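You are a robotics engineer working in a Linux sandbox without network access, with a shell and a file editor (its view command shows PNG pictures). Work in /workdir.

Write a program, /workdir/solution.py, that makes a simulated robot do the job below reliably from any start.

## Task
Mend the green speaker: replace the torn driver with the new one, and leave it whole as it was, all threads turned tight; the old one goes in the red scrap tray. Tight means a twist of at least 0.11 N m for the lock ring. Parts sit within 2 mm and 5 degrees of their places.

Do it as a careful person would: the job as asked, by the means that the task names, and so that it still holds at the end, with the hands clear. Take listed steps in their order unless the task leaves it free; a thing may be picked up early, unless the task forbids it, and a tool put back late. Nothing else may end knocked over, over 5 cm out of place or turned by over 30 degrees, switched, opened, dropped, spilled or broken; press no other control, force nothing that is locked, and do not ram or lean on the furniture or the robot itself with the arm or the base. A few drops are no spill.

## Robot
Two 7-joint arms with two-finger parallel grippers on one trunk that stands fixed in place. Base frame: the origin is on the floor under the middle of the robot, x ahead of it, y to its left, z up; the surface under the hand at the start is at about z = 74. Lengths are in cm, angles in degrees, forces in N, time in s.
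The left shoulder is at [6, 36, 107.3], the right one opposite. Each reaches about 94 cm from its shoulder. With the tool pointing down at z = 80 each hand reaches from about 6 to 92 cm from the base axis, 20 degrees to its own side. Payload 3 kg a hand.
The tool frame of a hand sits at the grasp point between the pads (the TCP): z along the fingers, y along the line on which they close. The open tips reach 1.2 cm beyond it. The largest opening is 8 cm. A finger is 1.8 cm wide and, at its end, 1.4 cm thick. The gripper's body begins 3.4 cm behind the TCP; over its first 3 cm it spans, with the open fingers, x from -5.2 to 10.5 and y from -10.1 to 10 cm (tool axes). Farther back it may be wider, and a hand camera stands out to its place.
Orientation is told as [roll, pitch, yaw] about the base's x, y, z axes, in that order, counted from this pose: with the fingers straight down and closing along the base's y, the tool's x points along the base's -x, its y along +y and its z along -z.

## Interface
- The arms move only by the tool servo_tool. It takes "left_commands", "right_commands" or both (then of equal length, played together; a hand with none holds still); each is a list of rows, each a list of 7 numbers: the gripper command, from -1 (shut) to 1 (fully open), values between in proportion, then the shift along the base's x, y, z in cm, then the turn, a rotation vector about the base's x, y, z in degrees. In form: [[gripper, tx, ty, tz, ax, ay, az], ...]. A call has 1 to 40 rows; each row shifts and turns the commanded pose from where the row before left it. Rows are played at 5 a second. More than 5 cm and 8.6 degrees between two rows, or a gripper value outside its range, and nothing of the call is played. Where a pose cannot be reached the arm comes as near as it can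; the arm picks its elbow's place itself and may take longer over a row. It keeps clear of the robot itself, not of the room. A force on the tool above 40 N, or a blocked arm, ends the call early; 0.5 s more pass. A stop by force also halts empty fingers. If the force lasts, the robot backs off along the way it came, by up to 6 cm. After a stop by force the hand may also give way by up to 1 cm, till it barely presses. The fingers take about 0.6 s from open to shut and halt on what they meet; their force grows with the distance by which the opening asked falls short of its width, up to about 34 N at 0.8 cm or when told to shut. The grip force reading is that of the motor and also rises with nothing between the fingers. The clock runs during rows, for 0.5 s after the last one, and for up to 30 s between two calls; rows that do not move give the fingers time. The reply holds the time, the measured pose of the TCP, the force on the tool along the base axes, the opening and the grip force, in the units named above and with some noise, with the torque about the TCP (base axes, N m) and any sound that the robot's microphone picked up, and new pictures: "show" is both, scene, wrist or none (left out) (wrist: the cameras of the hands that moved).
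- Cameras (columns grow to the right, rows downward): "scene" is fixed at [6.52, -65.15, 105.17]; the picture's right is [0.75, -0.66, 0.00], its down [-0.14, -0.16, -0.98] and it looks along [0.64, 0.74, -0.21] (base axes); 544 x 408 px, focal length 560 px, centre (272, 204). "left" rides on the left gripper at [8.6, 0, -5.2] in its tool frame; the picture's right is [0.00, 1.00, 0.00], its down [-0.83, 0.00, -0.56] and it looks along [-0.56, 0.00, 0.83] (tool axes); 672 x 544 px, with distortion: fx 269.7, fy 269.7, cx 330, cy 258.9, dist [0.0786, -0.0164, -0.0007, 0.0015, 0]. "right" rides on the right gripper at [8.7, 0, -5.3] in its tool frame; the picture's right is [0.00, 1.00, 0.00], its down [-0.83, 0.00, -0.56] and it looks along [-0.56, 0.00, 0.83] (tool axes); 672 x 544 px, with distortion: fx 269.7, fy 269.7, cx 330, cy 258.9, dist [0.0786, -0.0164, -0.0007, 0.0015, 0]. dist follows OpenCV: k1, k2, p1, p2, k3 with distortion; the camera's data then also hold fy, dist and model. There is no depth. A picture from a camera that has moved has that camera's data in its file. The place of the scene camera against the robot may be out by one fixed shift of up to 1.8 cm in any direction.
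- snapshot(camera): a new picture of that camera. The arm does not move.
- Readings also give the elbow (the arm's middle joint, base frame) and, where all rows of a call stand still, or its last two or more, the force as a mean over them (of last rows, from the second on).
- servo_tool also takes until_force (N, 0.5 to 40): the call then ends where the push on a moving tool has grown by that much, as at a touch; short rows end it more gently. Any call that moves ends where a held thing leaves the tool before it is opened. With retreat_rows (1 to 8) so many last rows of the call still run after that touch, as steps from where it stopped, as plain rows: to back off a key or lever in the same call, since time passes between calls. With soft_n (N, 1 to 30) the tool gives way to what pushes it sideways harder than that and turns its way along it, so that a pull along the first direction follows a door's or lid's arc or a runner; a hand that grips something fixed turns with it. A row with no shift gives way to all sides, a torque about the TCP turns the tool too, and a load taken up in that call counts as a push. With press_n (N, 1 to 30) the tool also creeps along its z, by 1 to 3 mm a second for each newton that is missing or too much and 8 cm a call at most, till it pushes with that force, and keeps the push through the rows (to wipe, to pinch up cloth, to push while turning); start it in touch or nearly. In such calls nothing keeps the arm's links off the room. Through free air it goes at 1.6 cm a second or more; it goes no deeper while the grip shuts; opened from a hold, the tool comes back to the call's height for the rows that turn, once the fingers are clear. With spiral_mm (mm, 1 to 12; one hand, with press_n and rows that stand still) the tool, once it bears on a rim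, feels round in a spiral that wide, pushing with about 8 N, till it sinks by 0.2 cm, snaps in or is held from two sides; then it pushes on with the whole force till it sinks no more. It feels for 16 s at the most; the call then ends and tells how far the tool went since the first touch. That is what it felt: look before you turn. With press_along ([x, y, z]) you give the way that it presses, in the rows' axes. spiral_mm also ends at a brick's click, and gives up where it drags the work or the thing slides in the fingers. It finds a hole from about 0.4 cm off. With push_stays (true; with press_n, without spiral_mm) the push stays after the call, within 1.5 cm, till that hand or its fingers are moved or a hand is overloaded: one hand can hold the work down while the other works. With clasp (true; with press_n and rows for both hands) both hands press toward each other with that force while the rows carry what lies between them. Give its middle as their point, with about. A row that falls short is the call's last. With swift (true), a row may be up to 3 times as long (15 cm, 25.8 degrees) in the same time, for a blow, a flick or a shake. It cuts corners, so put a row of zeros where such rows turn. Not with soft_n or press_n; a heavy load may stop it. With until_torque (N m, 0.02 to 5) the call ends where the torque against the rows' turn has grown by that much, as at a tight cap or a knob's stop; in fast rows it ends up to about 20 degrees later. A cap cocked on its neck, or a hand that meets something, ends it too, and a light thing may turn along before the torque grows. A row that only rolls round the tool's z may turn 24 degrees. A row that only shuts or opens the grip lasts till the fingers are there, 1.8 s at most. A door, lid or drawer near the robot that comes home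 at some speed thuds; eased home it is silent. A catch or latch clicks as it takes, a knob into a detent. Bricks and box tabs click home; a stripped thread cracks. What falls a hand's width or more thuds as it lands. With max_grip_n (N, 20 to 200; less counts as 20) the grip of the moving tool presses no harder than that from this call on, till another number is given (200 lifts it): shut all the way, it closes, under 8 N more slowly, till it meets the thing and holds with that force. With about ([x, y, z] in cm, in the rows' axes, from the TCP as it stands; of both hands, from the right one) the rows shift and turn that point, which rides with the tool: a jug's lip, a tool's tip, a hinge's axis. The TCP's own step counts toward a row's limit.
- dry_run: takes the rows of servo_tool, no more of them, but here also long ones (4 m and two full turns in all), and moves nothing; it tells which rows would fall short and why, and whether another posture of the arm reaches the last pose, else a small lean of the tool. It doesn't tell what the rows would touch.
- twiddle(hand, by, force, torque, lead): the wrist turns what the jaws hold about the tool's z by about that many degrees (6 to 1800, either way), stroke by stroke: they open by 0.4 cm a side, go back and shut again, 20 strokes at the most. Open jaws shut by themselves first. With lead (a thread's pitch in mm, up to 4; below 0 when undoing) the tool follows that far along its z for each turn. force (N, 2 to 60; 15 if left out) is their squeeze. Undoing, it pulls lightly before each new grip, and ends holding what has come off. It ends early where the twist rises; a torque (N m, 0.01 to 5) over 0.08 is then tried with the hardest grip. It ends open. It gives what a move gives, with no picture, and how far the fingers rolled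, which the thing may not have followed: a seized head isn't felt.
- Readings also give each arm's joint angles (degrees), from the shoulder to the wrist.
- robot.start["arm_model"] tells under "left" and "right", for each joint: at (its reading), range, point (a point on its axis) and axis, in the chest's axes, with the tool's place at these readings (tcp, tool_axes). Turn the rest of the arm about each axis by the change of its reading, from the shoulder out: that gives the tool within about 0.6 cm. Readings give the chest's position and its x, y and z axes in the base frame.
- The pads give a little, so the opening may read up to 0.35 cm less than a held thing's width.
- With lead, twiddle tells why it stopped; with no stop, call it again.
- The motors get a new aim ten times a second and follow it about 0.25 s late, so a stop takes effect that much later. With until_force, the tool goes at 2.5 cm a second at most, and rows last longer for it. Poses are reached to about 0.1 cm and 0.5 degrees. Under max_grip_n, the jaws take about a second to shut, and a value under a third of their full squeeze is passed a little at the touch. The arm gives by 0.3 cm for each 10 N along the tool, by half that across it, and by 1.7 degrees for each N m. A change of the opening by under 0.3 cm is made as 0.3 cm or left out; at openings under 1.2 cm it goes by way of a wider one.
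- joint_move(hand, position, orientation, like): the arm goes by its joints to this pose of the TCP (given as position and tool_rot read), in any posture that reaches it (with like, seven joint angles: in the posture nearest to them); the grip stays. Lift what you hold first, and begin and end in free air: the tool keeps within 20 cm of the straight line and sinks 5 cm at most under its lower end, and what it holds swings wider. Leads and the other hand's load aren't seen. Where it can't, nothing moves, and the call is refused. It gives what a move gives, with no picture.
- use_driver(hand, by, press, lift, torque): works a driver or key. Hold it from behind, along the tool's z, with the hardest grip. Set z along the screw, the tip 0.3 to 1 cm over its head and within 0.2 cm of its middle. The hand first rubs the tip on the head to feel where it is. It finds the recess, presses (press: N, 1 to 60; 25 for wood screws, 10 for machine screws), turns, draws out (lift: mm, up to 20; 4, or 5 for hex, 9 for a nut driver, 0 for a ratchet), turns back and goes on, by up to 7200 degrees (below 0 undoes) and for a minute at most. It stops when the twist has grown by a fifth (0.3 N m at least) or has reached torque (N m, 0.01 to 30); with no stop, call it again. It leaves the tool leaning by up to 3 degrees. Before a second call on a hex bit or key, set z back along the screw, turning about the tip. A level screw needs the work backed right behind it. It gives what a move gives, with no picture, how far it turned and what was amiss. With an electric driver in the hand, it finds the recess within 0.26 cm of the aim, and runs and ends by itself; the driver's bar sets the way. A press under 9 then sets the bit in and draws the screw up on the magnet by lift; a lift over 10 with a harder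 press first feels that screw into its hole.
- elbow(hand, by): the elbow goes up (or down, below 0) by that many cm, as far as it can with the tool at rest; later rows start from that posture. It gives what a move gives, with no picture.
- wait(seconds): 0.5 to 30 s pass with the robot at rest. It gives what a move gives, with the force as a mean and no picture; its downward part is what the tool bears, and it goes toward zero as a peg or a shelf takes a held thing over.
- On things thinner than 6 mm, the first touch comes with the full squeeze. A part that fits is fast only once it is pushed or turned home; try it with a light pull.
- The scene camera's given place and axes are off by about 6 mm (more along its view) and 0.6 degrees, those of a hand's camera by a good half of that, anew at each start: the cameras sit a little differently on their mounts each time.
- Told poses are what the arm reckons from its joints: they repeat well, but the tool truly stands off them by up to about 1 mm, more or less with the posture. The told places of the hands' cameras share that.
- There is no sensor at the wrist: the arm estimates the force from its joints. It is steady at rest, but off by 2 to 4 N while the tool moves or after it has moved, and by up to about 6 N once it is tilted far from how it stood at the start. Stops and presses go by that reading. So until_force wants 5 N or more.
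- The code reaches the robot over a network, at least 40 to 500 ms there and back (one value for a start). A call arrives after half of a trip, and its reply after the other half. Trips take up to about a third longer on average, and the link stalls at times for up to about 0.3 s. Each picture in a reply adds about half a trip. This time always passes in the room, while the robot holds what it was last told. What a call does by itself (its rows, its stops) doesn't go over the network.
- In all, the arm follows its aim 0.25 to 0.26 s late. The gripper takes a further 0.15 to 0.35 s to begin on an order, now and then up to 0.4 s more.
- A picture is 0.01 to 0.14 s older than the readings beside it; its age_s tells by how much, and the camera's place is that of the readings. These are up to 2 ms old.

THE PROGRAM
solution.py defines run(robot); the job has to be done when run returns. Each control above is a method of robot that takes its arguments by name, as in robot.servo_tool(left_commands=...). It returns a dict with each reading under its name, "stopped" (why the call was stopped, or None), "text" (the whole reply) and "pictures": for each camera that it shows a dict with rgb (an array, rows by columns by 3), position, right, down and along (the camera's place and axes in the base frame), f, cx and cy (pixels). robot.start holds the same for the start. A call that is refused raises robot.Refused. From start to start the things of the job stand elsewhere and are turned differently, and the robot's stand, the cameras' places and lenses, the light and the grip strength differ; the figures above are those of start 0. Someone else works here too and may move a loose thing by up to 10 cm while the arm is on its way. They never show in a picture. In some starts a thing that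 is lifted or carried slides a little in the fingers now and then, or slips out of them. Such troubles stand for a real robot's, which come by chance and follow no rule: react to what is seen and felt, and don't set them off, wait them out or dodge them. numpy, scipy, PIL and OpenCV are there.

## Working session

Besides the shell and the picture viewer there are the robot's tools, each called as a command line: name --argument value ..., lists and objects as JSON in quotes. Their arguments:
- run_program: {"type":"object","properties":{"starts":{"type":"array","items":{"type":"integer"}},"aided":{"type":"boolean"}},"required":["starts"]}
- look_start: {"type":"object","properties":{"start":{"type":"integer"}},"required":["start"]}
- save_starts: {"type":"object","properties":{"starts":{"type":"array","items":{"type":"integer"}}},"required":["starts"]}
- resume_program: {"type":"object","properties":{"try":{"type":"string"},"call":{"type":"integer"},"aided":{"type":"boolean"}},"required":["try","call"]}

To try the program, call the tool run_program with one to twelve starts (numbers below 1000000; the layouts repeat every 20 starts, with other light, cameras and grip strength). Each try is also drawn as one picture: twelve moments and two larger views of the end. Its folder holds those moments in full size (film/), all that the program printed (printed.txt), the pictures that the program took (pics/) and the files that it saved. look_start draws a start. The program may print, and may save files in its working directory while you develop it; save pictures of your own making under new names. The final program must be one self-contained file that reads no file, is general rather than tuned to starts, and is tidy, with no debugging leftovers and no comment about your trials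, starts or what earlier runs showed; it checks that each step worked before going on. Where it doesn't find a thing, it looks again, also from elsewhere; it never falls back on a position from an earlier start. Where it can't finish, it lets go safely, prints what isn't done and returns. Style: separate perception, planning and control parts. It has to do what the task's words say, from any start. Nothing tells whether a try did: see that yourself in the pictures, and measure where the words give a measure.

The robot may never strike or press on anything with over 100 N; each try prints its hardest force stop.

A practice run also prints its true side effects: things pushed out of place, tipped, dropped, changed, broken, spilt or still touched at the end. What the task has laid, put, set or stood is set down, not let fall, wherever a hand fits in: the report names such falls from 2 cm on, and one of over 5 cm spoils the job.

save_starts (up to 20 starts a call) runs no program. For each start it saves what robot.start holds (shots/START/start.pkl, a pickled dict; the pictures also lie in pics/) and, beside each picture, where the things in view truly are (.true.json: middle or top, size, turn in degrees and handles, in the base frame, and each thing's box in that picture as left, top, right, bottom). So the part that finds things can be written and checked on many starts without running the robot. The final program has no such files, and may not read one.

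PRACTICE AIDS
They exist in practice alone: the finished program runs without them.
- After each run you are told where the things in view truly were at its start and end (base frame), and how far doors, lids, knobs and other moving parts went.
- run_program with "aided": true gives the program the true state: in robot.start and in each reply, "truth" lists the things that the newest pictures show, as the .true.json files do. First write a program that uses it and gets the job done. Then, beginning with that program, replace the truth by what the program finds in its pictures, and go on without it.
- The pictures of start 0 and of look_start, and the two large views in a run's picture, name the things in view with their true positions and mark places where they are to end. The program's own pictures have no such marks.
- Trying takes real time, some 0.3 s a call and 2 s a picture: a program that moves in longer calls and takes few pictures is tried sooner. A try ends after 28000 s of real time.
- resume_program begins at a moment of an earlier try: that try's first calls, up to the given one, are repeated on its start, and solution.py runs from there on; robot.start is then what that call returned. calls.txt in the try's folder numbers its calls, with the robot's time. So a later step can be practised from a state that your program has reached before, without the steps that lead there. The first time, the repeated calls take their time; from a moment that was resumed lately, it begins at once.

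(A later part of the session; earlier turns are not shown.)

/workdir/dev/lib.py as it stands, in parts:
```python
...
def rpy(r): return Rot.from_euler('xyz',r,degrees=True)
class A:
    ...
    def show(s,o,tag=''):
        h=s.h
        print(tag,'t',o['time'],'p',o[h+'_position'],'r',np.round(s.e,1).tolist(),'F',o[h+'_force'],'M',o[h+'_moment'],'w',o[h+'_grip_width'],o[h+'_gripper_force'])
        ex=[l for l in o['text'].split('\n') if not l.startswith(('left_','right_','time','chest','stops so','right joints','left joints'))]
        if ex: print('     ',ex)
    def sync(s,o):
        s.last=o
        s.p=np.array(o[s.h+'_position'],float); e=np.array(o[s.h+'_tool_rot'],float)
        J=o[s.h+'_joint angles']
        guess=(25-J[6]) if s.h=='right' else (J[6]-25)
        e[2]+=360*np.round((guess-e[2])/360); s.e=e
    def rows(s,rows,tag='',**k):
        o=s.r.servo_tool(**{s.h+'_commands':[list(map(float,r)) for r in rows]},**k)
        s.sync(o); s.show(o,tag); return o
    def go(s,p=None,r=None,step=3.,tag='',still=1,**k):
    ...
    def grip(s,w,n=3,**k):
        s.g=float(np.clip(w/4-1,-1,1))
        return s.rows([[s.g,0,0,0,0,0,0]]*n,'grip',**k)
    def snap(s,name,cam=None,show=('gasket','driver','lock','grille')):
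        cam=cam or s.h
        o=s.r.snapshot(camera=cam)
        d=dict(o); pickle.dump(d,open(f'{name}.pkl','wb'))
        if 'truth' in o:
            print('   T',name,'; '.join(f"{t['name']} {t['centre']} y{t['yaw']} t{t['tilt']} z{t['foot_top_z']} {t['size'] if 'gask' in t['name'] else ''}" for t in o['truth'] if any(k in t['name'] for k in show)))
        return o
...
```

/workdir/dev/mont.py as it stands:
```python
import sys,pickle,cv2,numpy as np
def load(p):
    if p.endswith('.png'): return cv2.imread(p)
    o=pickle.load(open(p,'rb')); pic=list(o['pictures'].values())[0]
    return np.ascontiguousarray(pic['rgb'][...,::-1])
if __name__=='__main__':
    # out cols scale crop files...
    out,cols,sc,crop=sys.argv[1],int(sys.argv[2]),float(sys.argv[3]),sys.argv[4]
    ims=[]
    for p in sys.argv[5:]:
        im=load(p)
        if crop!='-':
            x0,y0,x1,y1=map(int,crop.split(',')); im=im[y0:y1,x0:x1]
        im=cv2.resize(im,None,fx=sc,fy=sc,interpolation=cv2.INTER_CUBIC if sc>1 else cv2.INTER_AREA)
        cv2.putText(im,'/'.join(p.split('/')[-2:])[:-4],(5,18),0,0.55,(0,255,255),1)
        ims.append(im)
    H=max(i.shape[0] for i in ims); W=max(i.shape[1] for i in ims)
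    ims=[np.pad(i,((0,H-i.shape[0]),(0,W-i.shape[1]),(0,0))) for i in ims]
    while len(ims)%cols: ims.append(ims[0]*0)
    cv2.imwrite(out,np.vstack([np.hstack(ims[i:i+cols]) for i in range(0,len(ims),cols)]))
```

View /workdir/view/a.png

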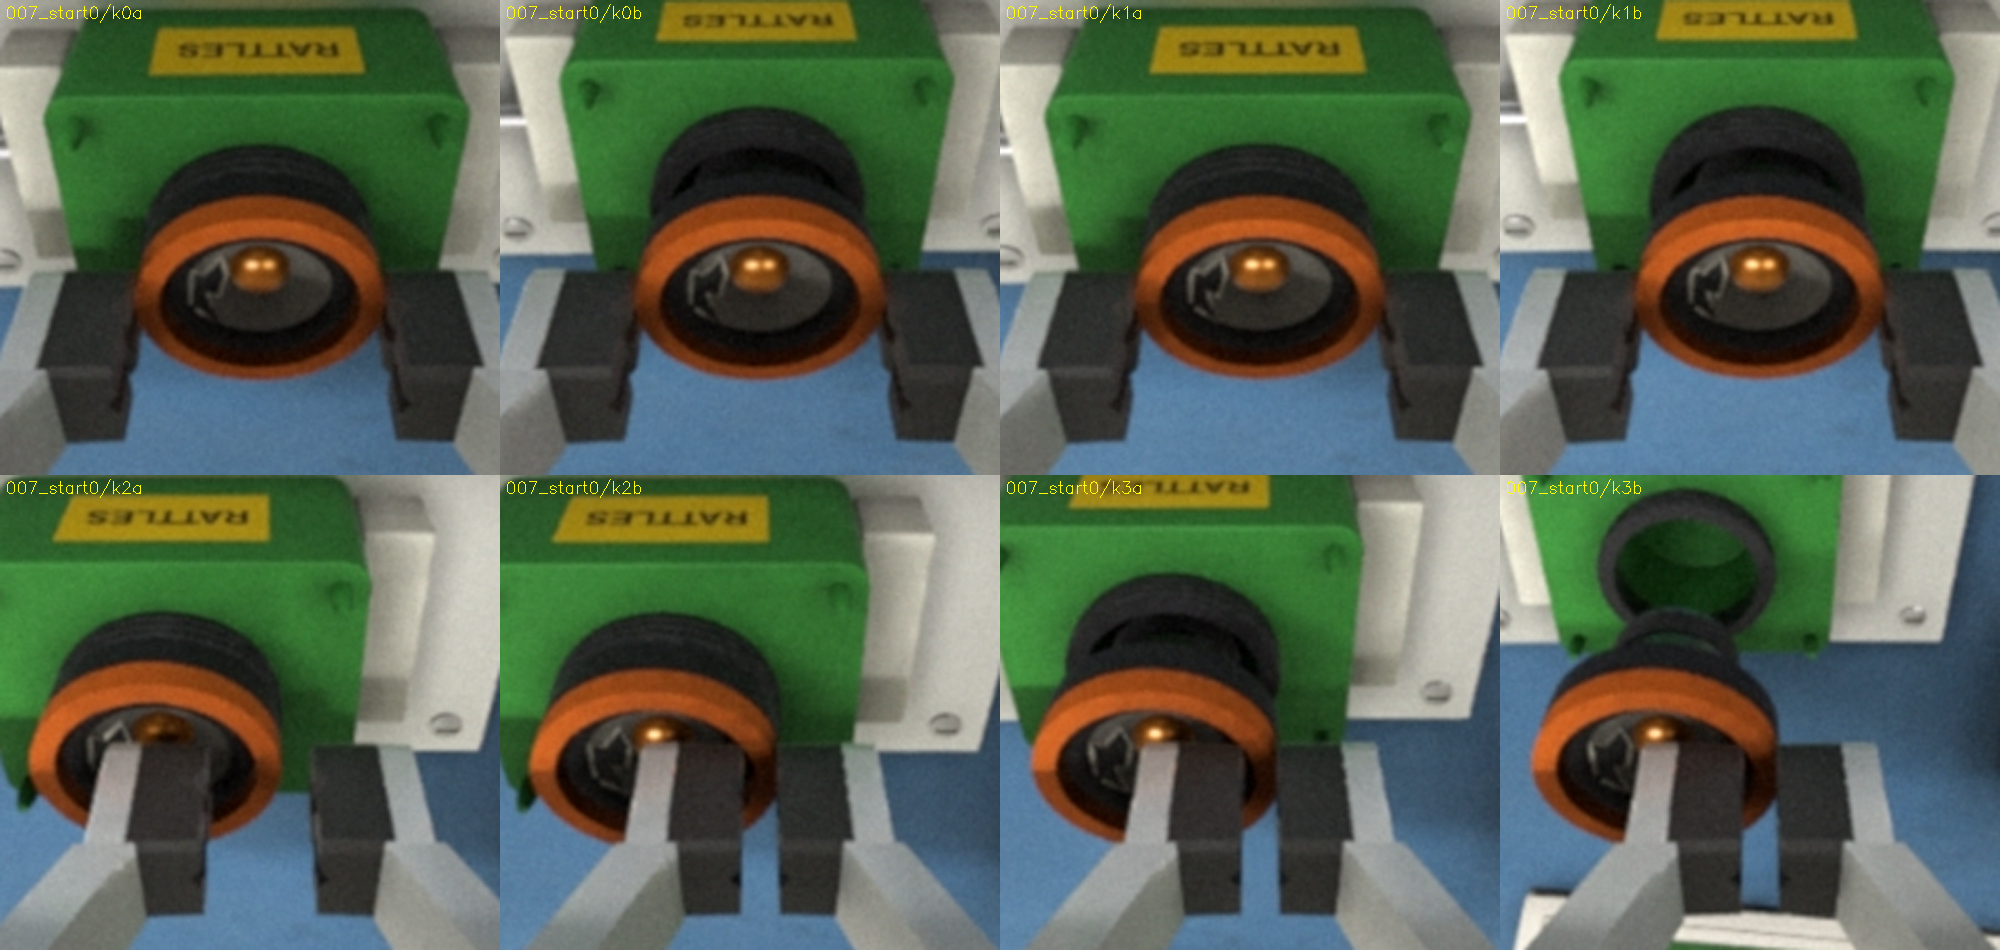

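```bash
cd /workdir; cat > dev/e4.py <<'EOF'
def run(robot):
    a=A(robot,'right'); a.g=5.5/4-1
    g=np.array([64.5,-8,79])
    S=('gasket','torn')
    a.go([g[0],g[1],80.3],[0,0,0],step=0.5)
    a.grip(4.3)
    a.grip(3.2); a.snap(f'k0',show=S)
    a.go(a.p+[0,0,1.3],step=0.3); a.snap(f'k1',show=S)
    for i in range(8):
        a.rows([[a.g,0,0.15,0,0,0,0]]+[[a.g,0,0,0,0,0,0]]*2); a.snap(f'k{i+2}',show=S)
    a.go([g[0],g[1],a.p[2]]); 
    a.go(a.p+[0,0,3]);  a.snap(f'kz',show=S)
EOF
cat dev/lib.py dev/e4.py > solution.py
```

```text
(no output)
```

resume_program --try "005_start0" --call 71 --aided true

```text
start 0: the program ran to its end; ended at 183 s after 25 calls; force stops 0; side effects: none; picture: runs/008_start0/film.png
truly, at the start (base frame, cm): new driver middle [56.7, -23.8, 75.3], turned 48.0 degrees; green grille middle [64.5, -8.0, 79.0], turned -90.0 degrees; scrap top [72.5, 9.0, 74.4], turned -90.0 degrees; red plug middle [63.0, 15.6, 74.5], turned -180.0 degrees; red scrap tray middle [72.5, 9.0, 75.5], turned -90.0 degrees; red plug middle [59.0, 16.0, 74.5], turned -180.0 degrees; red plug middle [55.0, 15.2, 74.5], turned -180.0 degrees; red audio lead middle [63.0, 31.0, 74.2]; red audio lead middle [59.0, 31.4, 74.2]; red audio lead middle [55.0, 30.6, 74.2]; leaflet middle [96.9, 3.0, 87.3], turned -100.0 degrees; red plug middle [63.0, 46.4, 74.5], turned 0.0 degrees; red plug middle [59.0, 46.8, 74.5], turned 0.0 degrees; red plug middle [55.0, 46.0, 74.5], turned 0.0 degrees
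truly, at the end (base frame, cm): new driver middle [56.7, -23.8, 75.3], turned 48.0 degrees; orange gasket middle [63.8, -6.5, 78.9], turned -110.0 degrees; lock ring middle [68.6, -24.0, 74.8], turned 89.0 degrees; green grille middle [51.6, -8.0, 75.1], turned -90.0 degrees; torn driver middle [64.5, -8.0, 77.9], turned -101.0 degrees; scrap top [72.5, 9.0, 74.4], turned -90.0 degrees; red scrap tray middle [72.5, 9.0, 75.5], turned -90.0 degrees; red plug middle [63.0, 15.6, 74.5], turned -180.0 degrees; red plug middle [59.0, 16.0, 74.5], turned -180.0 degrees; red plug middle [55.0, 15.2, 74.5], turned -180.0 degrees; red audio lead middle [63.0, 31.0, 74.2]; red audio lead middle [59.0, 31.4, 74.2]; red audio lead middle [55.0, 30.6, 74.2]; leaflet middle [96.9, 3.0, 87.3], turned -100.0 degrees; red plug middle [63.0, 46.4, 74.5], turned 0.0 degrees; red plug middle [59.0, 46.8, 74.5], turned 0.0 degrees
0 t0 z[80.2, 80.7] [3.8, 3.8, 0.4]; torn driver [64.5, -8.0, 79.2] y-90.0 t0 z[77.8, 80.5] 
 t 169.2 p [64.54, -7.81, 81.55] r [0.4, 0.1, 0.0] F [0.0, 0.7, 0.5] M [-0.08, 0.02, 0.04] w 3.69 19.6
   T k2 orange gasket [64.5, -7.8, 80.4] y-90.0 t0 z[80.2, 80.6] [3.8, 3.8, 0.4]; torn driver [64.5, -7.8, 79.2] y-90.0 t0 z[77.8, 80.5] 
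 t 170.9 p [64.53, -7.72, 81.54] r [0.3, 0.0, 0.0] F [1.2, -0.4, 0.5] M [-0.1, 0.08, 0.04] w 3.69 20.4
   T k3 orange gasket [64.5, -7.7, 80.4] y-90.0 t0 z[80.2, 80.7] [3.8, 3.8, 0.4]; torn driver [64.5, -7.7, 79.2] y-90.0 t0 z[77.8, 80.5] 
 t 172.5 p [64.53, -7.7, 81.54] r [0.2, 0.1, 0.0] F [0.6, -2.7, 0.9] M [-0.18, 0.1, 0.02] w 3.69 19.7
   T k4 orange gasket [64.5, -7.7, 80.4] y-90.0 t0 z[80.2, 80.7] [3.8, 3.8, 0.4]; torn driver [64.5, -7.7, 79.2] y-90.0 t0 z[77.8, 80.5] 
 t 174.1 p [64.56, -7.62, 81.61] r [0.1, 0.1, -0.1] F [0.0, -4.0, 2.2] M [-0.28, 0.13, 0.08] w 3.69 20.4
   T k5 orange gasket [64.5, -7.6, 80.5] y-90.0 t0 z[80.3, 80.7] [3.8, 3.8, 0.4]; torn driver [64.5, -7.7, 79.2] y-90.0 t1 z[77.8, 80.6] 
 t 175.8 p [64.56, -7.5, 81.71] r [0.0, 0.1, -0.1] F [-1.1, -7.1, 2.3] M [-0.19, 0.15, 0.0] w 3.69 19.3
   T k6 orange gasket [64.6, -7.5, 80.6] y-90.0 t1 z[80.4, 80.8] [3.8, 3.8, 0.4]; torn driver [64.5, -7.6, 79.2] y-91.0 t4 z[77.8, 80.7] 
 t 177.2 p [64.56, -7.08, 81.62] r [0.3, 0.0, 0.0] F [-1.0, 2.1, -1.2] M [-0.23, 0.05, -0.05] w 3.12 0.1
      ['stopped in row 3 (right hand): the held thing left the tool; the commanded pose is now the measured one']
   T k7 orange gasket [63.9, -6.5, 78.9] y-110.0 t32 z[77.4, 80.5] [3.8, 3.8, 0.4]; torn driver [64.5, -8.0, 77.9] y-101.0 t0 z[76.6, 79.2] 
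 t 178.8 p [64.55, -6.93, 81.62] r [0.4, 0.0, 0.0] F [-0.1, 1.0, -2.1] M [-0.08, 0.13, -0.09] w 3.12 0.0
   T k8 orange gasket [63.8, -6.5, 78.9] y-110.0 t31 z[77.4, 80.5] [3.8, 3.8, 0.4]; torn driver [64.5, -8.0, 77.9] y-101.0 t0 z[76.6, 79.2] 
 t 180.4 p [64.52, -6.79, 81.61] r [0.4, 0.0, 0.0] F [-0.3, -0.3, -1.3] M [0.03, 0.16, -0.16] w 3.12 0.0
   T k9 orange gasket [63.8, -6.5, 78.9] y-110.0 t31 z[77.4, 80.5] [3.8, 3.8, 0.4]; torn driver [64.5, -8.0, 77.9] y-101.0 t0 z[76.6, 79.2] 
go t 181.9 p [64.46, -8.0, 81.61] r [0.4, 0.1, 0.0] F [-0.5, 0.5, -1.1] M [-0.17, 0.0, 0.02] w 3.12 0.1
go t 183.0 p [64.55, -8.0, 84.61] r [0.4, 0.0, 0.0] F [0.2, 1.6, -0.5] M [-0.01, 0.1, -0.21] w 3.12 0.1
   T kz orange gasket [63.8, -6.5, 78.9] y-110.0 t31 z[77.4, 80.5] [3.8, 3.8, 0.4]; torn driver [64.5, -8.0, 77.9] y-101.0 t0 z[76.6, 79.2]
```

```bash
cd /workdir; R=runs/008_start0; cat $R/printed.txt | cut -c1-170; tail -1 $R/calls.txt; python3 dev/mont.py view/a.png 4 2.5 225,230,425,420 $R/k?.pkl
```

```text
go t 162.0 p [64.5, -7.98, 80.32] r [0.4, 0.0, 0.0] F [0.1, 0.6, -0.1] M [0.02, 0.33, -0.1] w 5.55 0.0
grip t 163.7 p [64.5, -7.98, 80.32] r [0.3, 0.0, 0.0] F [-0.1, 0.5, -0.1] M [0.03, 0.31, -0.09] w 4.33 0.0
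grip t 165.4 p [64.5, -7.98, 80.32] r [0.4, 0.0, 0.0] F [-0.1, 0.6, -0.1] M [0.03, 0.31, -0.1] w 3.69 19.5
   T k0 orange gasket [64.5, -8.0, 79.2] y-90.0 t0 z[79.0, 79.4] [3.8, 3.8, 0.4]; torn driver [64.5, -8.0, 77.9] y-90.0 t0 z[76.6, 79.3] 
go t 167.6 p [64.5, -8.01, 81.57] r [0.4, 0.1, 0.0] F [-0.3, 1.3, -0.3] M [0.0, 0.08, 0.01] w 3.69 19.7
   T k1 orange gasket [64.5, -8.0, 80.4] y-90.0 t0 z[80.2, 80.7] [3.8, 3.8, 0.4]; torn driver [64.5, -8.0, 79.2] y-90.0 t0 z[77.8, 80.5] 
 t 169.2 p [64.54, -7.81, 81.55] r [0.4, 0.1, 0.0] F [0.0, 0.7, 0.5] M [-0.08, 0.02, 0.04] w 3.69 19.6
   T k2 orange gasket [64.5, -7.8, 80.4] y-90.0 t0 z[80.2, 80.6] [3.8, 3.8, 0.4]; torn driver [64.5, -7.8, 79.2] y-90.0 t0 z[77.8, 80.5] 
 t 170.9 p [64.53, -7.72, 81.54] r [0.3, 0.0, 0.0] F [1.2, -0.4, 0.5] M [-0.1, 0.08, 0.04] w 3.69 20.4
   T k3 orange gasket [64.5, -7.7, 80.4] y-90.0 t0 z[80.2, 80.7] [3.8, 3.8, 0.4]; torn driver [64.5, -7.7, 79.2] y-90.0 t0 z[77.8, 80.5] 
 t 172.5 p [64.53, -7.7, 81.54] r [0.2, 0.1, 0.0] F [0.6, -2.7, 0.9] M [-0.18, 0.1, 0.02] w 3.69 19.7
   T k4 orange gasket [64.5, -7.7, 80.4] y-90.0 t0 z[80.2, 80.7] [3.8, 3.8, 0.4]; torn driver [64.5, -7.7, 79.2] y-90.0 t0 z[77.8, 80.5] 
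 t 174.1 p [64.56, -7.62, 81.61] r [0.1, 0.1, -0.1] F [0.0, -4.0, 2.2] M [-0.28, 0.13, 0.08] w 3.69 20.4
   T k5 orange gasket [64.5, -7.6, 80.5] y-90.0 t0 z[80.3, 80.7] [3.8, 3.8, 0.4]; torn driver [64.5, -7.7, 79.2] y-90.0 t1 z[77.8, 80.6] 
 t 175.8 p [64.56, -7.5, 81.71] r [0.0, 0.1, -0.1] F [-1.1, -7.1, 2.3] M [-0.19, 0.15, 0.0] w 3.69 19.3
   T k6 orange gasket [64.6, -7.5, 80.6] y-90.0 t1 z[80.4, 80.8] [3.8, 3.8, 0.4]; torn driver [64.5, -7.6, 79.2] y-91.0 t4 z[77.8, 80.7] 
 t 177.2 p [64.56, -7.08, 81.62] r [0.3, 0.0, 0.0] F [-1.0, 2.1, -1.2] M [-0.23, 0.05, -0.05] w 3.12 0.1
      ['stopped in row 3 (right hand): the held thing left the tool; the commanded pose is now the measured one']
   T k7 orange gasket [63.9, -6.5, 78.9] y-110.0 t32 z[77.4, 80.5] [3.8, 3.8, 0.4]; torn driver [64.5, -8.0, 77.9] y-101.0 t0 z[76.6, 79.2] 
 t 178.8 p [64.55, -6.93, 81.62] r [0.4, 0.0, 0.0] F [-0.1, 1.0, -2.1] M [-0.08, 0.13, -0.09] w 3.12 0.0
   T k8 orange gasket [63.8, -6.5, 78.9] y-110.0 t31 z[77.4, 80.5] [3.8, 3.8, 0.4]; torn driver [64.5, -8.0, 77.9] y-101.0 t0 z[76.6, 79.2] 
 t 180.4 p [64.52, -6.79, 81.61] r [0.4, 0.0, 0.0] F [-0.3, -0.3, -1.3] M [0.03, 0.16, -0.16] w 3.12 0.0
   T k9 orange gasket [63.8, -6.5, 78.9] y-110.0 t31 z[77.4, 80.5] [3.8, 3.8, 0.4]; torn driver [64.5, -8.0, 77.9] y-101.0 t0 z[76.6, 79.2] 
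go t 181.9 p [64.46, -8.0, 81.61] r [0.4, 0.1, 0.0] F [-0.5, 0.5, -1.1] M [-0.17, 0.0, 0.02] w 3.12 0.1
go t 183.0 p [64.55, -8.0, 84.61] r [0.4, 0.0, 0.0] F [0.2, 1.6, -0.5] M [-0.01, 0.1, -0.21] w 3.12 0.1
   T kz orange gasket [63.8, -6.5, 78.9] y-110.0 t31 z[77.4, 80.5] [3.8, 3.8, 0.4]; torn driver [64.5, -8.0, 77.9] y-101.0 t0 z[76.6, 79.2] 
96 183.2 s snapshot
```

View /workdir/view/a.png

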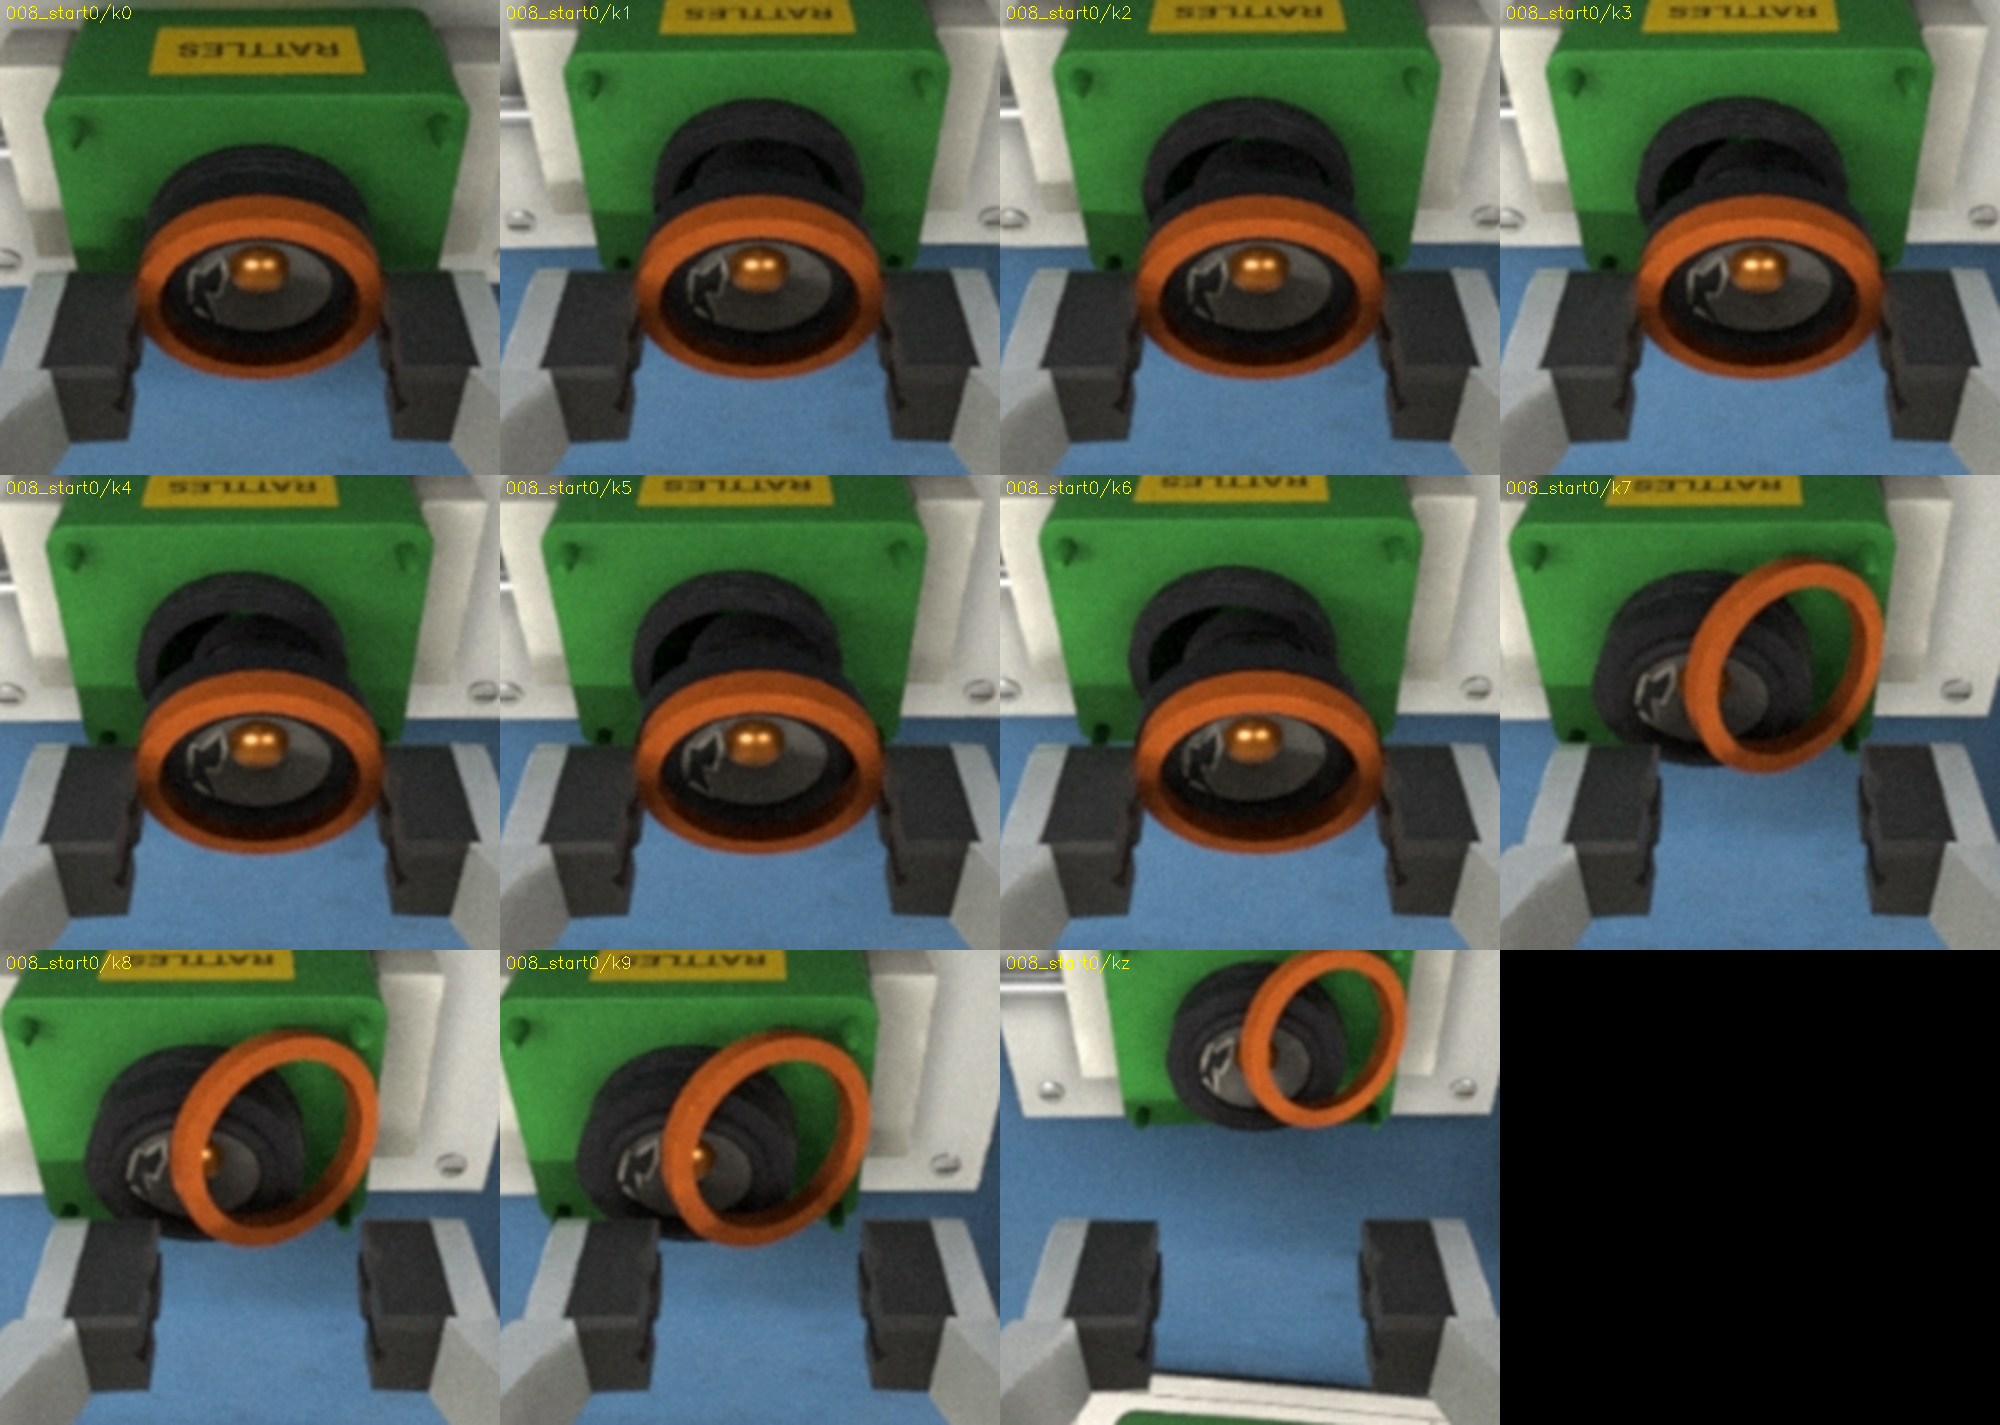

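```bash
cd /workdir; cat >> dev/lib.py <<'EOF'
def rotrows(R1,R2,d,g,step=3.):
    rv=np.degrees((R2*R1.inv()).as_rotvec()); d=np.array(d,float)
    n=int(max(1,np.ceil(np.linalg.norm(d)/step),np.ceil(np.linalg.norm(rv)/8)))
    return [[g,*(d/n),*(rv/n)]]*n
def goR(a,p,R,step=3.,**k):
    cur=rpy(a.last[a.h+'_tool_rot'])
    return a.rows(rotrows(cur,R,np.array(p)-a.p,a.g,step)+[[a.g,0,0,0,0,0,0]],'goR',**k)
EOF
cat > dev/e5.py <<'EOF'
def run(robot):
    a=A(robot,'right'); a.g=5.5/4-1
    l=A(robot,'left')
    g=np.array([64.5,-8,79])
    S=('gasket','torn')
    a.go([g[0],g[1],80.3],[0,0,0],step=0.5)
    a.grip(4.3)
    a.grip(3.0); a.snap(f'k0',show=S)
    a.go(a.p+[0,0,3],step=0.5)
    a.go([56,-8,95])
    l.sync(a.last)
    l.go([56,25,100],[0,0,-90]); print(l.last['left_joint angles'])
    R=Rot.from_euler('x',-90,degrees=True)*Rot.from_euler('z',-90,degrees=True)
    zc=95-1.1-0.2-2.0
    goR(l,[56,10,zc],R); print(l.last['left_joint angles'])
    l.snap('l1',show=S)
    goR(l,[56,-3,zc],R); l.snap('l2',show=S)
    l.grip(5)
    goR(l,[56,-8.3,zc],R,step=1); l.snap('l3',show=S); print(l.last['left_joint angles'])
    l.grip(0,max_grip_n=25); l.snap('l4',show=S)
    a.sync(l.last); a.snap('r4',show=S); a.snap('sc','scene',show=S)
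    for i in range(8):
        o=a.rows([[a.g,0,0,0.1,0,0,0]]+[[a.g,0,0,0,0,0,0]]*3); l.sync(o); l.show(o,'   L'); l.snap(f'p{i}',show=S)
    a.go(a.p+[0,0,2]); l.snap('pz',show=S)
EOF
cat dev/lib.py dev/e5.py > solution.py
```

```text
(no output)
```

resume_program --try "005_start0" --call 71 --aided true

```text
start 0: the program ran to its end; ended at 203 s after 36 calls; force stops 0; side effects: mend torn is still touched; picture: runs/009_start0/film.png
truly, at the start (base frame, cm): new driver middle [56.7, -23.8, 75.3], turned 48.0 degrees; green grille middle [64.5, -8.0, 79.0], turned -90.0 degrees; scrap top [72.5, 9.0, 74.4], turned -90.0 degrees; red plug middle [63.0, 15.6, 74.5], turned -180.0 degrees; red scrap tray middle [72.5, 9.0, 75.5], turned -90.0 degrees; red plug middle [59.0, 16.0, 74.5], turned -180.0 degrees; red plug middle [55.0, 15.2, 74.5], turned -180.0 degrees; red audio lead middle [63.0, 31.0, 74.2]; red audio lead middle [59.0, 31.4, 74.2]; red audio lead middle [55.0, 30.6, 74.2]; leaflet middle [96.9, 3.0, 87.3], turned -100.0 degrees; red plug middle [63.0, 46.4, 74.5], turned 0.0 degrees; red plug middle [59.0, 46.8, 74.5], turned 0.0 degrees; red plug middle [55.0, 46.0, 74.5], turned 0.0 degrees
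truly, at the end (base frame, cm): new driver middle [56.7, -23.8, 75.3], turned 48.0 degrees; orange gasket middle [56.1, -7.9, 93.8], turned -91.0 degrees; lock ring middle [68.6, -24.0, 74.8], turned 89.0 degrees; green grille middle [51.6, -8.0, 75.1], turned -90.0 degrees; torn driver middle [56.1, -8.0, 92.4], turned -90.0 degrees; red plug middle [55.0, 15.2, 74.5], turned -180.0 degrees; red scrap tray middle [72.5, 9.0, 75.5], turned -90.0 degrees; red plug middle [59.0, 16.0, 74.5], turned -180.0 degrees; red plug middle [63.0, 15.6, 74.5], turned -180.0 degrees; red audio lead middle [55.0, 30.6, 74.2]; leaflet middle [96.9, 3.0, 87.3], turned -100.0 degrees; red audio lead middle [59.0, 31.4, 74.2]; red audio lead middle [63.0, 31.0, 74.2]
0.27, -0.08] w 2.89 0.1
      ['stopped in row 3 (right hand): the held thing left the tool; the commanded pose is now the measured one']
   L t 191.5 p [56.02, -8.24, 91.62] r [-11.9, -89.8, -78.1] F [0.5, 0.9, 1.4] M [0.14, 0.08, 0.4] w 2.77 19.7
      ['stopped in row 3 (right hand): the held thing left the tool; the commanded pose is now the measured one']
   T p2 orange gasket [56.1, -7.9, 93.9] y-91.0 t2 z[93.5, 94.2] [3.8, 3.8, 0.4]; torn driver [56.1, -8.0, 92.5] y-90.0 t1 z[91.1, 93.8] 
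 t 193.4 p [56.05, -8.0, 95.43] r [0.4, 0.0, 0.0] F [1.6, 0.8, -1.1] M [0.01, 0.29, 0.02] w 2.89 0.0
   L t 193.4 p [56.04, -8.25, 91.57] r [-1.3, -90.0, -88.7] F [0.0, 0.7, 1.7] M [0.27, 0.1, 0.44] w 2.77 19.6
   T p3 orange gasket [56.1, -7.9, 93.8] y-91.0 t2 z[93.4, 94.1] [3.8, 3.8, 0.4]; torn driver [56.1, -8.0, 92.4] y-90.0 t1 z[91.0, 93.7] 
 t 195.2 p [56.06, -7.99, 95.52] r [0.4, 0.0, 0.0] F [-0.7, 0.9, -0.7] M [-0.06, 0.04, 0.1] w 2.89 0.1
   L t 195.2 p [56.04, -8.25, 91.57] r [-1.3, -90.0, -88.7] F [-0.1, 0.6, 1.8] M [0.29, 0.08, 0.47] w 2.77 20.4
   T p4 orange gasket [56.1, -7.9, 93.8] y-91.0 t2 z[93.4, 94.1] [3.8, 3.8, 0.4]; torn driver [56.1, -8.0, 92.4] y-90.0 t1 z[91.0, 93.7] 
 t 197.1 p [56.05, -7.99, 95.62] r [0.4, 0.0, 0.0] F [-0.4, 1.4, 0.7] M [-0.06, 0.14, 0.12] w 2.89 0.0
   L t 197.1 p [56.04, -8.25, 91.57] r [-1.2, -90.0, -88.8] F [-0.2, 0.6, 1.9] M [0.31, 0.08, 0.48] w 2.77 20.2
   T p5 orange gasket [56.1, -7.9, 93.8] y-91.0 t2 z[93.4, 94.1] [3.8, 3.8, 0.4]; torn driver [56.1, -8.0, 92.4] y-90.0 t1 z[91.0, 93.7] 
 t 198.9 p [56.05, -7.98, 95.72] r [0.4, 0.0, 0.0] F [0.9, 0.7, 0.0] M [0.03, 0.21, 0.04] w 2.89 0.0
   L t 198.9 p [56.04, -8.25, 91.57] r [-1.3, -90.0, -88.7] F [0.0, 0.6, 1.7] M [0.27, 0.08, 0.45] w 2.77 20.5
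   T p6 orange gasket [56.1, -7.9, 93.8] y-91.0 t2 z[93.4, 94.1] [3.8, 3.8, 0.4]; torn driver [56.1, -8.0, 92.4] y-90.0 t1 z[91.0, 93.7] 
 t 200.7 p [56.05, -7.99, 95.82] r [0.4, 0.1, 0.0] F [2.1, 0.4, -0.6] M [0.03, 0.24, 0.09] w 2.89 0.0
   L t 200.7 p [56.04, -8.25, 91.57] r [-1.3, -90.0, -88.7] F [-0.1, 0.6, 1.8] M [0.3, 0.08, 0.46] w 2.77 20.1
   T p7 orange gasket [56.1, -7.9, 93.8] y-91.0 t2 z[93.4, 94.1] [3.8, 3.8, 0.4]; torn driver [56.1, -8.0, 92.4] y-90.0 t1 z[91.0, 93.7] 
go t 202.1 p [56.07, -7.98, 97.91] r [0.4, 0.0, 0.0] F [-0.6, -0.6, -1.9] M [0.14, 0.24, 0.0] w 2.89 0.2
   T pz orange gasket [56.1, -7.9, 93.8] y-91.0 t2 z[93.4, 94.1] [3.8, 3.8, 0.4]; torn driver [56.1, -8.0, 92.4] y-90.0 t1 z[91.0, 93.7]
```

```bash
cd /workdir; R=runs/009_start0; cat $R/printed.txt | cut -c1-170; tail -1 $R/calls.txt; python3 dev/mont.py view/a.png 3 2 170,200,500,480 $R/{l1,l2,l3,l4,p4,pz,r4}.pkl;  python3 dev/mont.py view/b.png 1 1.5 - $R/sc.pkl
```

```text
go t 162.0 p [64.5, -7.98, 80.32] r [0.4, 0.0, 0.0] F [0.1, 0.6, -0.1] M [0.02, 0.33, -0.1] w 5.55 0.0
grip t 163.7 p [64.5, -7.98, 80.32] r [0.3, 0.0, 0.0] F [-0.1, 0.5, -0.1] M [0.03, 0.31, -0.09] w 4.33 0.0
grip t 165.4 p [64.5, -7.98, 80.32] r [0.4, 0.0, 0.0] F [0.0, 0.6, -0.1] M [0.03, 0.31, -0.1] w 3.69 26.4
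   T k0 orange gasket [64.5, -8.0, 79.2] y-90.0 t0 z[79.0, 79.4] [3.8, 3.8, 0.4]; torn driver [64.5, -8.0, 77.9] y-90.0 t0 z[76.6, 79.3] 
go t 167.8 p [64.51, -8.01, 83.32] r [0.3, 0.1, 0.0] F [-0.7, 0.6, -3.5] M [0.02, -0.17, -0.02] w 3.69 27.2
go t 169.7 p [56.03, -7.98, 94.98] r [0.4, 0.1, 0.0] F [-0.2, 2.3, -2.1] M [-0.12, -0.05, 0.06] w 3.69 27.1
go t 173.0 p [55.89, 25.06, 100.06] r [0.1, -0.1, -90.1] F [-0.6, -0.2, 0.2] M [0.11, -0.09, 0.06] w 8.02 0.0
[2.5, -1.4, 9.8, 131.3, 0.4, 49.9, -78.1]
goR t 176.3 p [56.06, 10.11, 91.61] r [40.7, -90.0, -130.7] F [-0.6, 0.9, 2.2] M [0.34, 0.06, 0.54] w 8.02 0.0
[-7.5, 30.4, 14.7, 125.1, 91.5, 81.1, -155.2]
   T l1 orange gasket [56.0, -8.0, 93.8] y-90.0 t0 z[93.6, 94.0] [3.8, 3.8, 0.4]; torn driver [56.0, -8.0, 92.5] y-90.0 t0 z[91.2, 93.9] 
goR t 178.7 p [55.94, -3.11, 91.72] r [-3.5, -90.0, -86.6] F [0.2, 0.0, 0.8] M [0.2, 0.11, 0.44] w 8.02 0.1
   T l2 orange gasket [56.0, -8.0, 93.8] y-90.0 t0 z[93.6, 94.0] [3.8, 3.8, 0.4]; torn driver [56.0, -8.0, 92.5] y-90.0 t0 z[91.2, 93.9] 
grip t 180.8 p [55.95, -3.08, 91.74] r [3.7, -90.0, -93.8] F [0.1, 0.2, 1.0] M [0.22, 0.1, 0.42] w 5.02 0.1
goR t 182.9 p [56.04, -8.25, 91.7] r [-5.4, -90.0, -84.7] F [0.6, 1.2, 1.2] M [0.18, 0.02, 0.4] w 5.02 0.1
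   T l3 orange gasket [56.0, -8.0, 93.8] y-90.0 t0 z[93.6, 94.0] [3.8, 3.8, 0.4]; torn driver [56.0, -8.0, 92.5] y-90.0 t0 z[91.2, 93.9] 
[6.0, 38.1, 23.4, 113.2, 105.4, 65.9, -155.3]
grip t 185.8 p [56.04, -8.24, 91.72] r [-3.0, -90.0, -87.0] F [0.5, 1.3, 1.3] M [0.2, 0.1, 0.43] w 2.77 20.2
   T l4 orange gasket [56.0, -8.0, 93.8] y-90.0 t1 z[93.6, 94.1] [3.8, 3.8, 0.4]; torn driver [56.1, -8.0, 92.5] y-90.0 t1 z[91.2, 93.9] 
   T r4 orange gasket [56.0, -8.0, 93.8] y-90.0 t1 z[93.6, 94.1] [3.8, 3.8, 0.4]; torn driver [56.1, -8.0, 92.5] y-90.0 t1 z[91.2, 93.9] 
   T sc orange gasket [56.0, -8.0, 93.8] y-90.0 t1 z[93.6, 94.1] [3.8, 3.8, 0.4]; torn driver [56.1, -8.0, 92.5] y-90.0 t1 z[91.2, 93.9] 
 t 188.2 p [56.03, -8.0, 95.0] r [0.4, 0.0, 0.0] F [0.8, 2.0, -2.9] M [0.01, 0.09, 0.05] w 3.69 26.9
   L t 188.2 p [56.04, -8.25, 91.78] r [8.4, -90.0, -98.4] F [0.2, 1.1, 3.5] M [0.19, 0.06, 0.39] w 2.77 20.0
   T p0 orange gasket [56.0, -8.0, 93.9] y-90.0 t1 z[93.6, 94.1] [3.8, 3.8, 0.4]; torn driver [56.1, -8.0, 92.6] y-90.0 t1 z[91.2, 93.9] 
 t 190.1 p [56.04, -8.02, 95.05] r [0.3, 0.0, 0.0] F [0.6, 0.6, -4.5] M [0.22, 0.1, 0.03] w 3.69 26.8
   L t 190.1 p [56.05, -8.25, 91.83] r [21.8, -90.0, -111.9] F [0.1, 1.3, 5.1] M [0.18, 0.05, 0.4] w 2.77 20.0
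   T p1 orange gasket [56.0, -8.0, 93.9] y-90.0 t1 z[93.7, 94.2] [3.8, 3.8, 0.4]; torn driver [56.1, -8.0, 92.6] y-90.0 t1 z[91.3, 94.0] 
 t 191.5 p [56.06, -7.98, 95.38] r [0.4, 0.0, 0.0] F [1.6, 0.7, -1.2] M [0.14, 0.27, -0.08] w 2.89 0.1
      ['stopped in row 3 (right hand): the held thing left the tool; the commanded pose is now the measured one']
   L t 191.5 p [56.02, -8.24, 91.62] r [-11.9, -89.8, -78.1] F [0.5, 0.9, 1.4] M [0.14, 0.08, 0.4] w 2.77 19.7
      ['stopped in row 3 (right hand): the held thing left the tool; the commanded pose is now the measured one']
   T p2 orange gasket [56.1, -7.9, 93.9] y-91.0 t2 z[93.5, 94.2] [3.8, 3.8, 0.4]; torn driver [56.1, -8.0, 92.5] y-90.0 t1 z[91.1, 93.8] 
 t 193.4 p [56.05, -8.0, 95.43] r [0.4, 0.0, 0.0] F [1.6, 0.8, -1.1] M [0.01, 0.29, 0.02] w 2.89 0.0
   L t 193.4 p [56.04, -8.25, 91.57] r [-1.3, -90.0, -88.7] F [0.0, 0.7, 1.7] M [0.27, 0.1, 0.44] w 2.77 19.6
   T p3 orange gasket [56.1, -7.9, 93.8] y-91.0 t2 z[93.4, 94.1] [3.8, 3.8, 0.4]; torn driver [56.1, -8.0, 92.4] y-90.0 t1 z[91.0, 93.7] 
 t 195.2 p [56.06, -7.99, 95.52] r [0.4, 0.0, 0.0] F [-0.7, 0.9, -0.7] M [-0.06, 0.04, 0.1] w 2.89 0.1
   L t 195.2 p [56.04, -8.25, 91.57] r [-1.3, -90.0, -88.7] F [-0.1, 0.6, 1.8] M [0.29, 0.08, 0.47] w 2.77 20.4
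   T p4 orange gasket [56.1, -7.9, 93.8] y-91.0 t2 z[93.4, 94.1] [3.8, 3.8, 0.4]; torn driver [56.1, -8.0, 92.4] y-90.0 t1 z[91.0, 93.7] 
 t 197.1 p [56.05, -7.99, 95.62] r [0.4, 0.0, 0.0] F [-0.4, 1.4, 0.7] M [-0.06, 0.14, 0.12] w 2.89 0.0
   L t 197.1 p [56.04, -8.25, 91.57] r [-1.2, -90.0, -88.8] F [-0.2, 0.6, 1.9] M [0.31, 0.08, 0.48] w 2.77 20.2
   T p5 orange gasket [56.1, -7.9, 93.8] y-91.0 t2 z[93.4, 94.1] [3.8, 3.8, 0.4]; torn driver [56.1, -8.0, 92.4] y-90.0 t1 z[91.0, 93.7] 
 t 198.9 p [56.05, -7.98, 95.72] r [0.4, 0.0, 0.0] F [0.9, 0.7, 0.0] M [0.03, 0.21, 0.04] w 2.89 0.0
   L t 198.9 p [56.04, -8.25, 91.57] r [-1.3, -90.0, -88.7] F [0.0, 0.6, 1.7] M [0.27, 0.08, 0.45] w 2.77 20.5
   T p6 orange gasket [56.1, -7.9, 93.8] y-91.0 t2 z[93.4, 94.1] [3.8, 3.8, 0.4]; torn driver [56.1, -8.0, 92.4] y-90.0 t1 z[91.0, 93.7] 
 t 200.7 p [56.05, -7.99, 95.82] r [0.4, 0.1, 0.0] F [2.1, 0.4, -0.6] M [0.03, 0.24, 0.09] w 2.89 0.0
   L t 200.7 p [56.04, -8.25, 91.57] r [-1.3, -90.0, -88.7] F [-0.1, 0.6, 1.8] M [0.3, 0.08, 0.46] w 2.77 20.1
   T p7 orange gasket [56.1, -7.9, 93.8] y-91.0 t2 z[93.4, 94.1] [3.8, 3.8, 0.4]; torn driver [56.1, -8.0, 92.4] y-90.0 t1 z[91.0, 93.7] 
go t 202.1 p [56.07, -7.98, 97.91] r [0.4, 0.0, 0.0] F [-0.6, -0.6, -1.9] M [0.14, 0.24, 0.0] w 2.89 0.2
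   T pz orange gasket [56.1, -7.9, 93.8] y-91.0 t2 z[93.4, 94.1] [3.8, 3.8, 0.4]; torn driver [56.1, -8.0, 92.4] y-90.0 t1 z[91.0, 93.7] 
107 202.3 s snapshot
```

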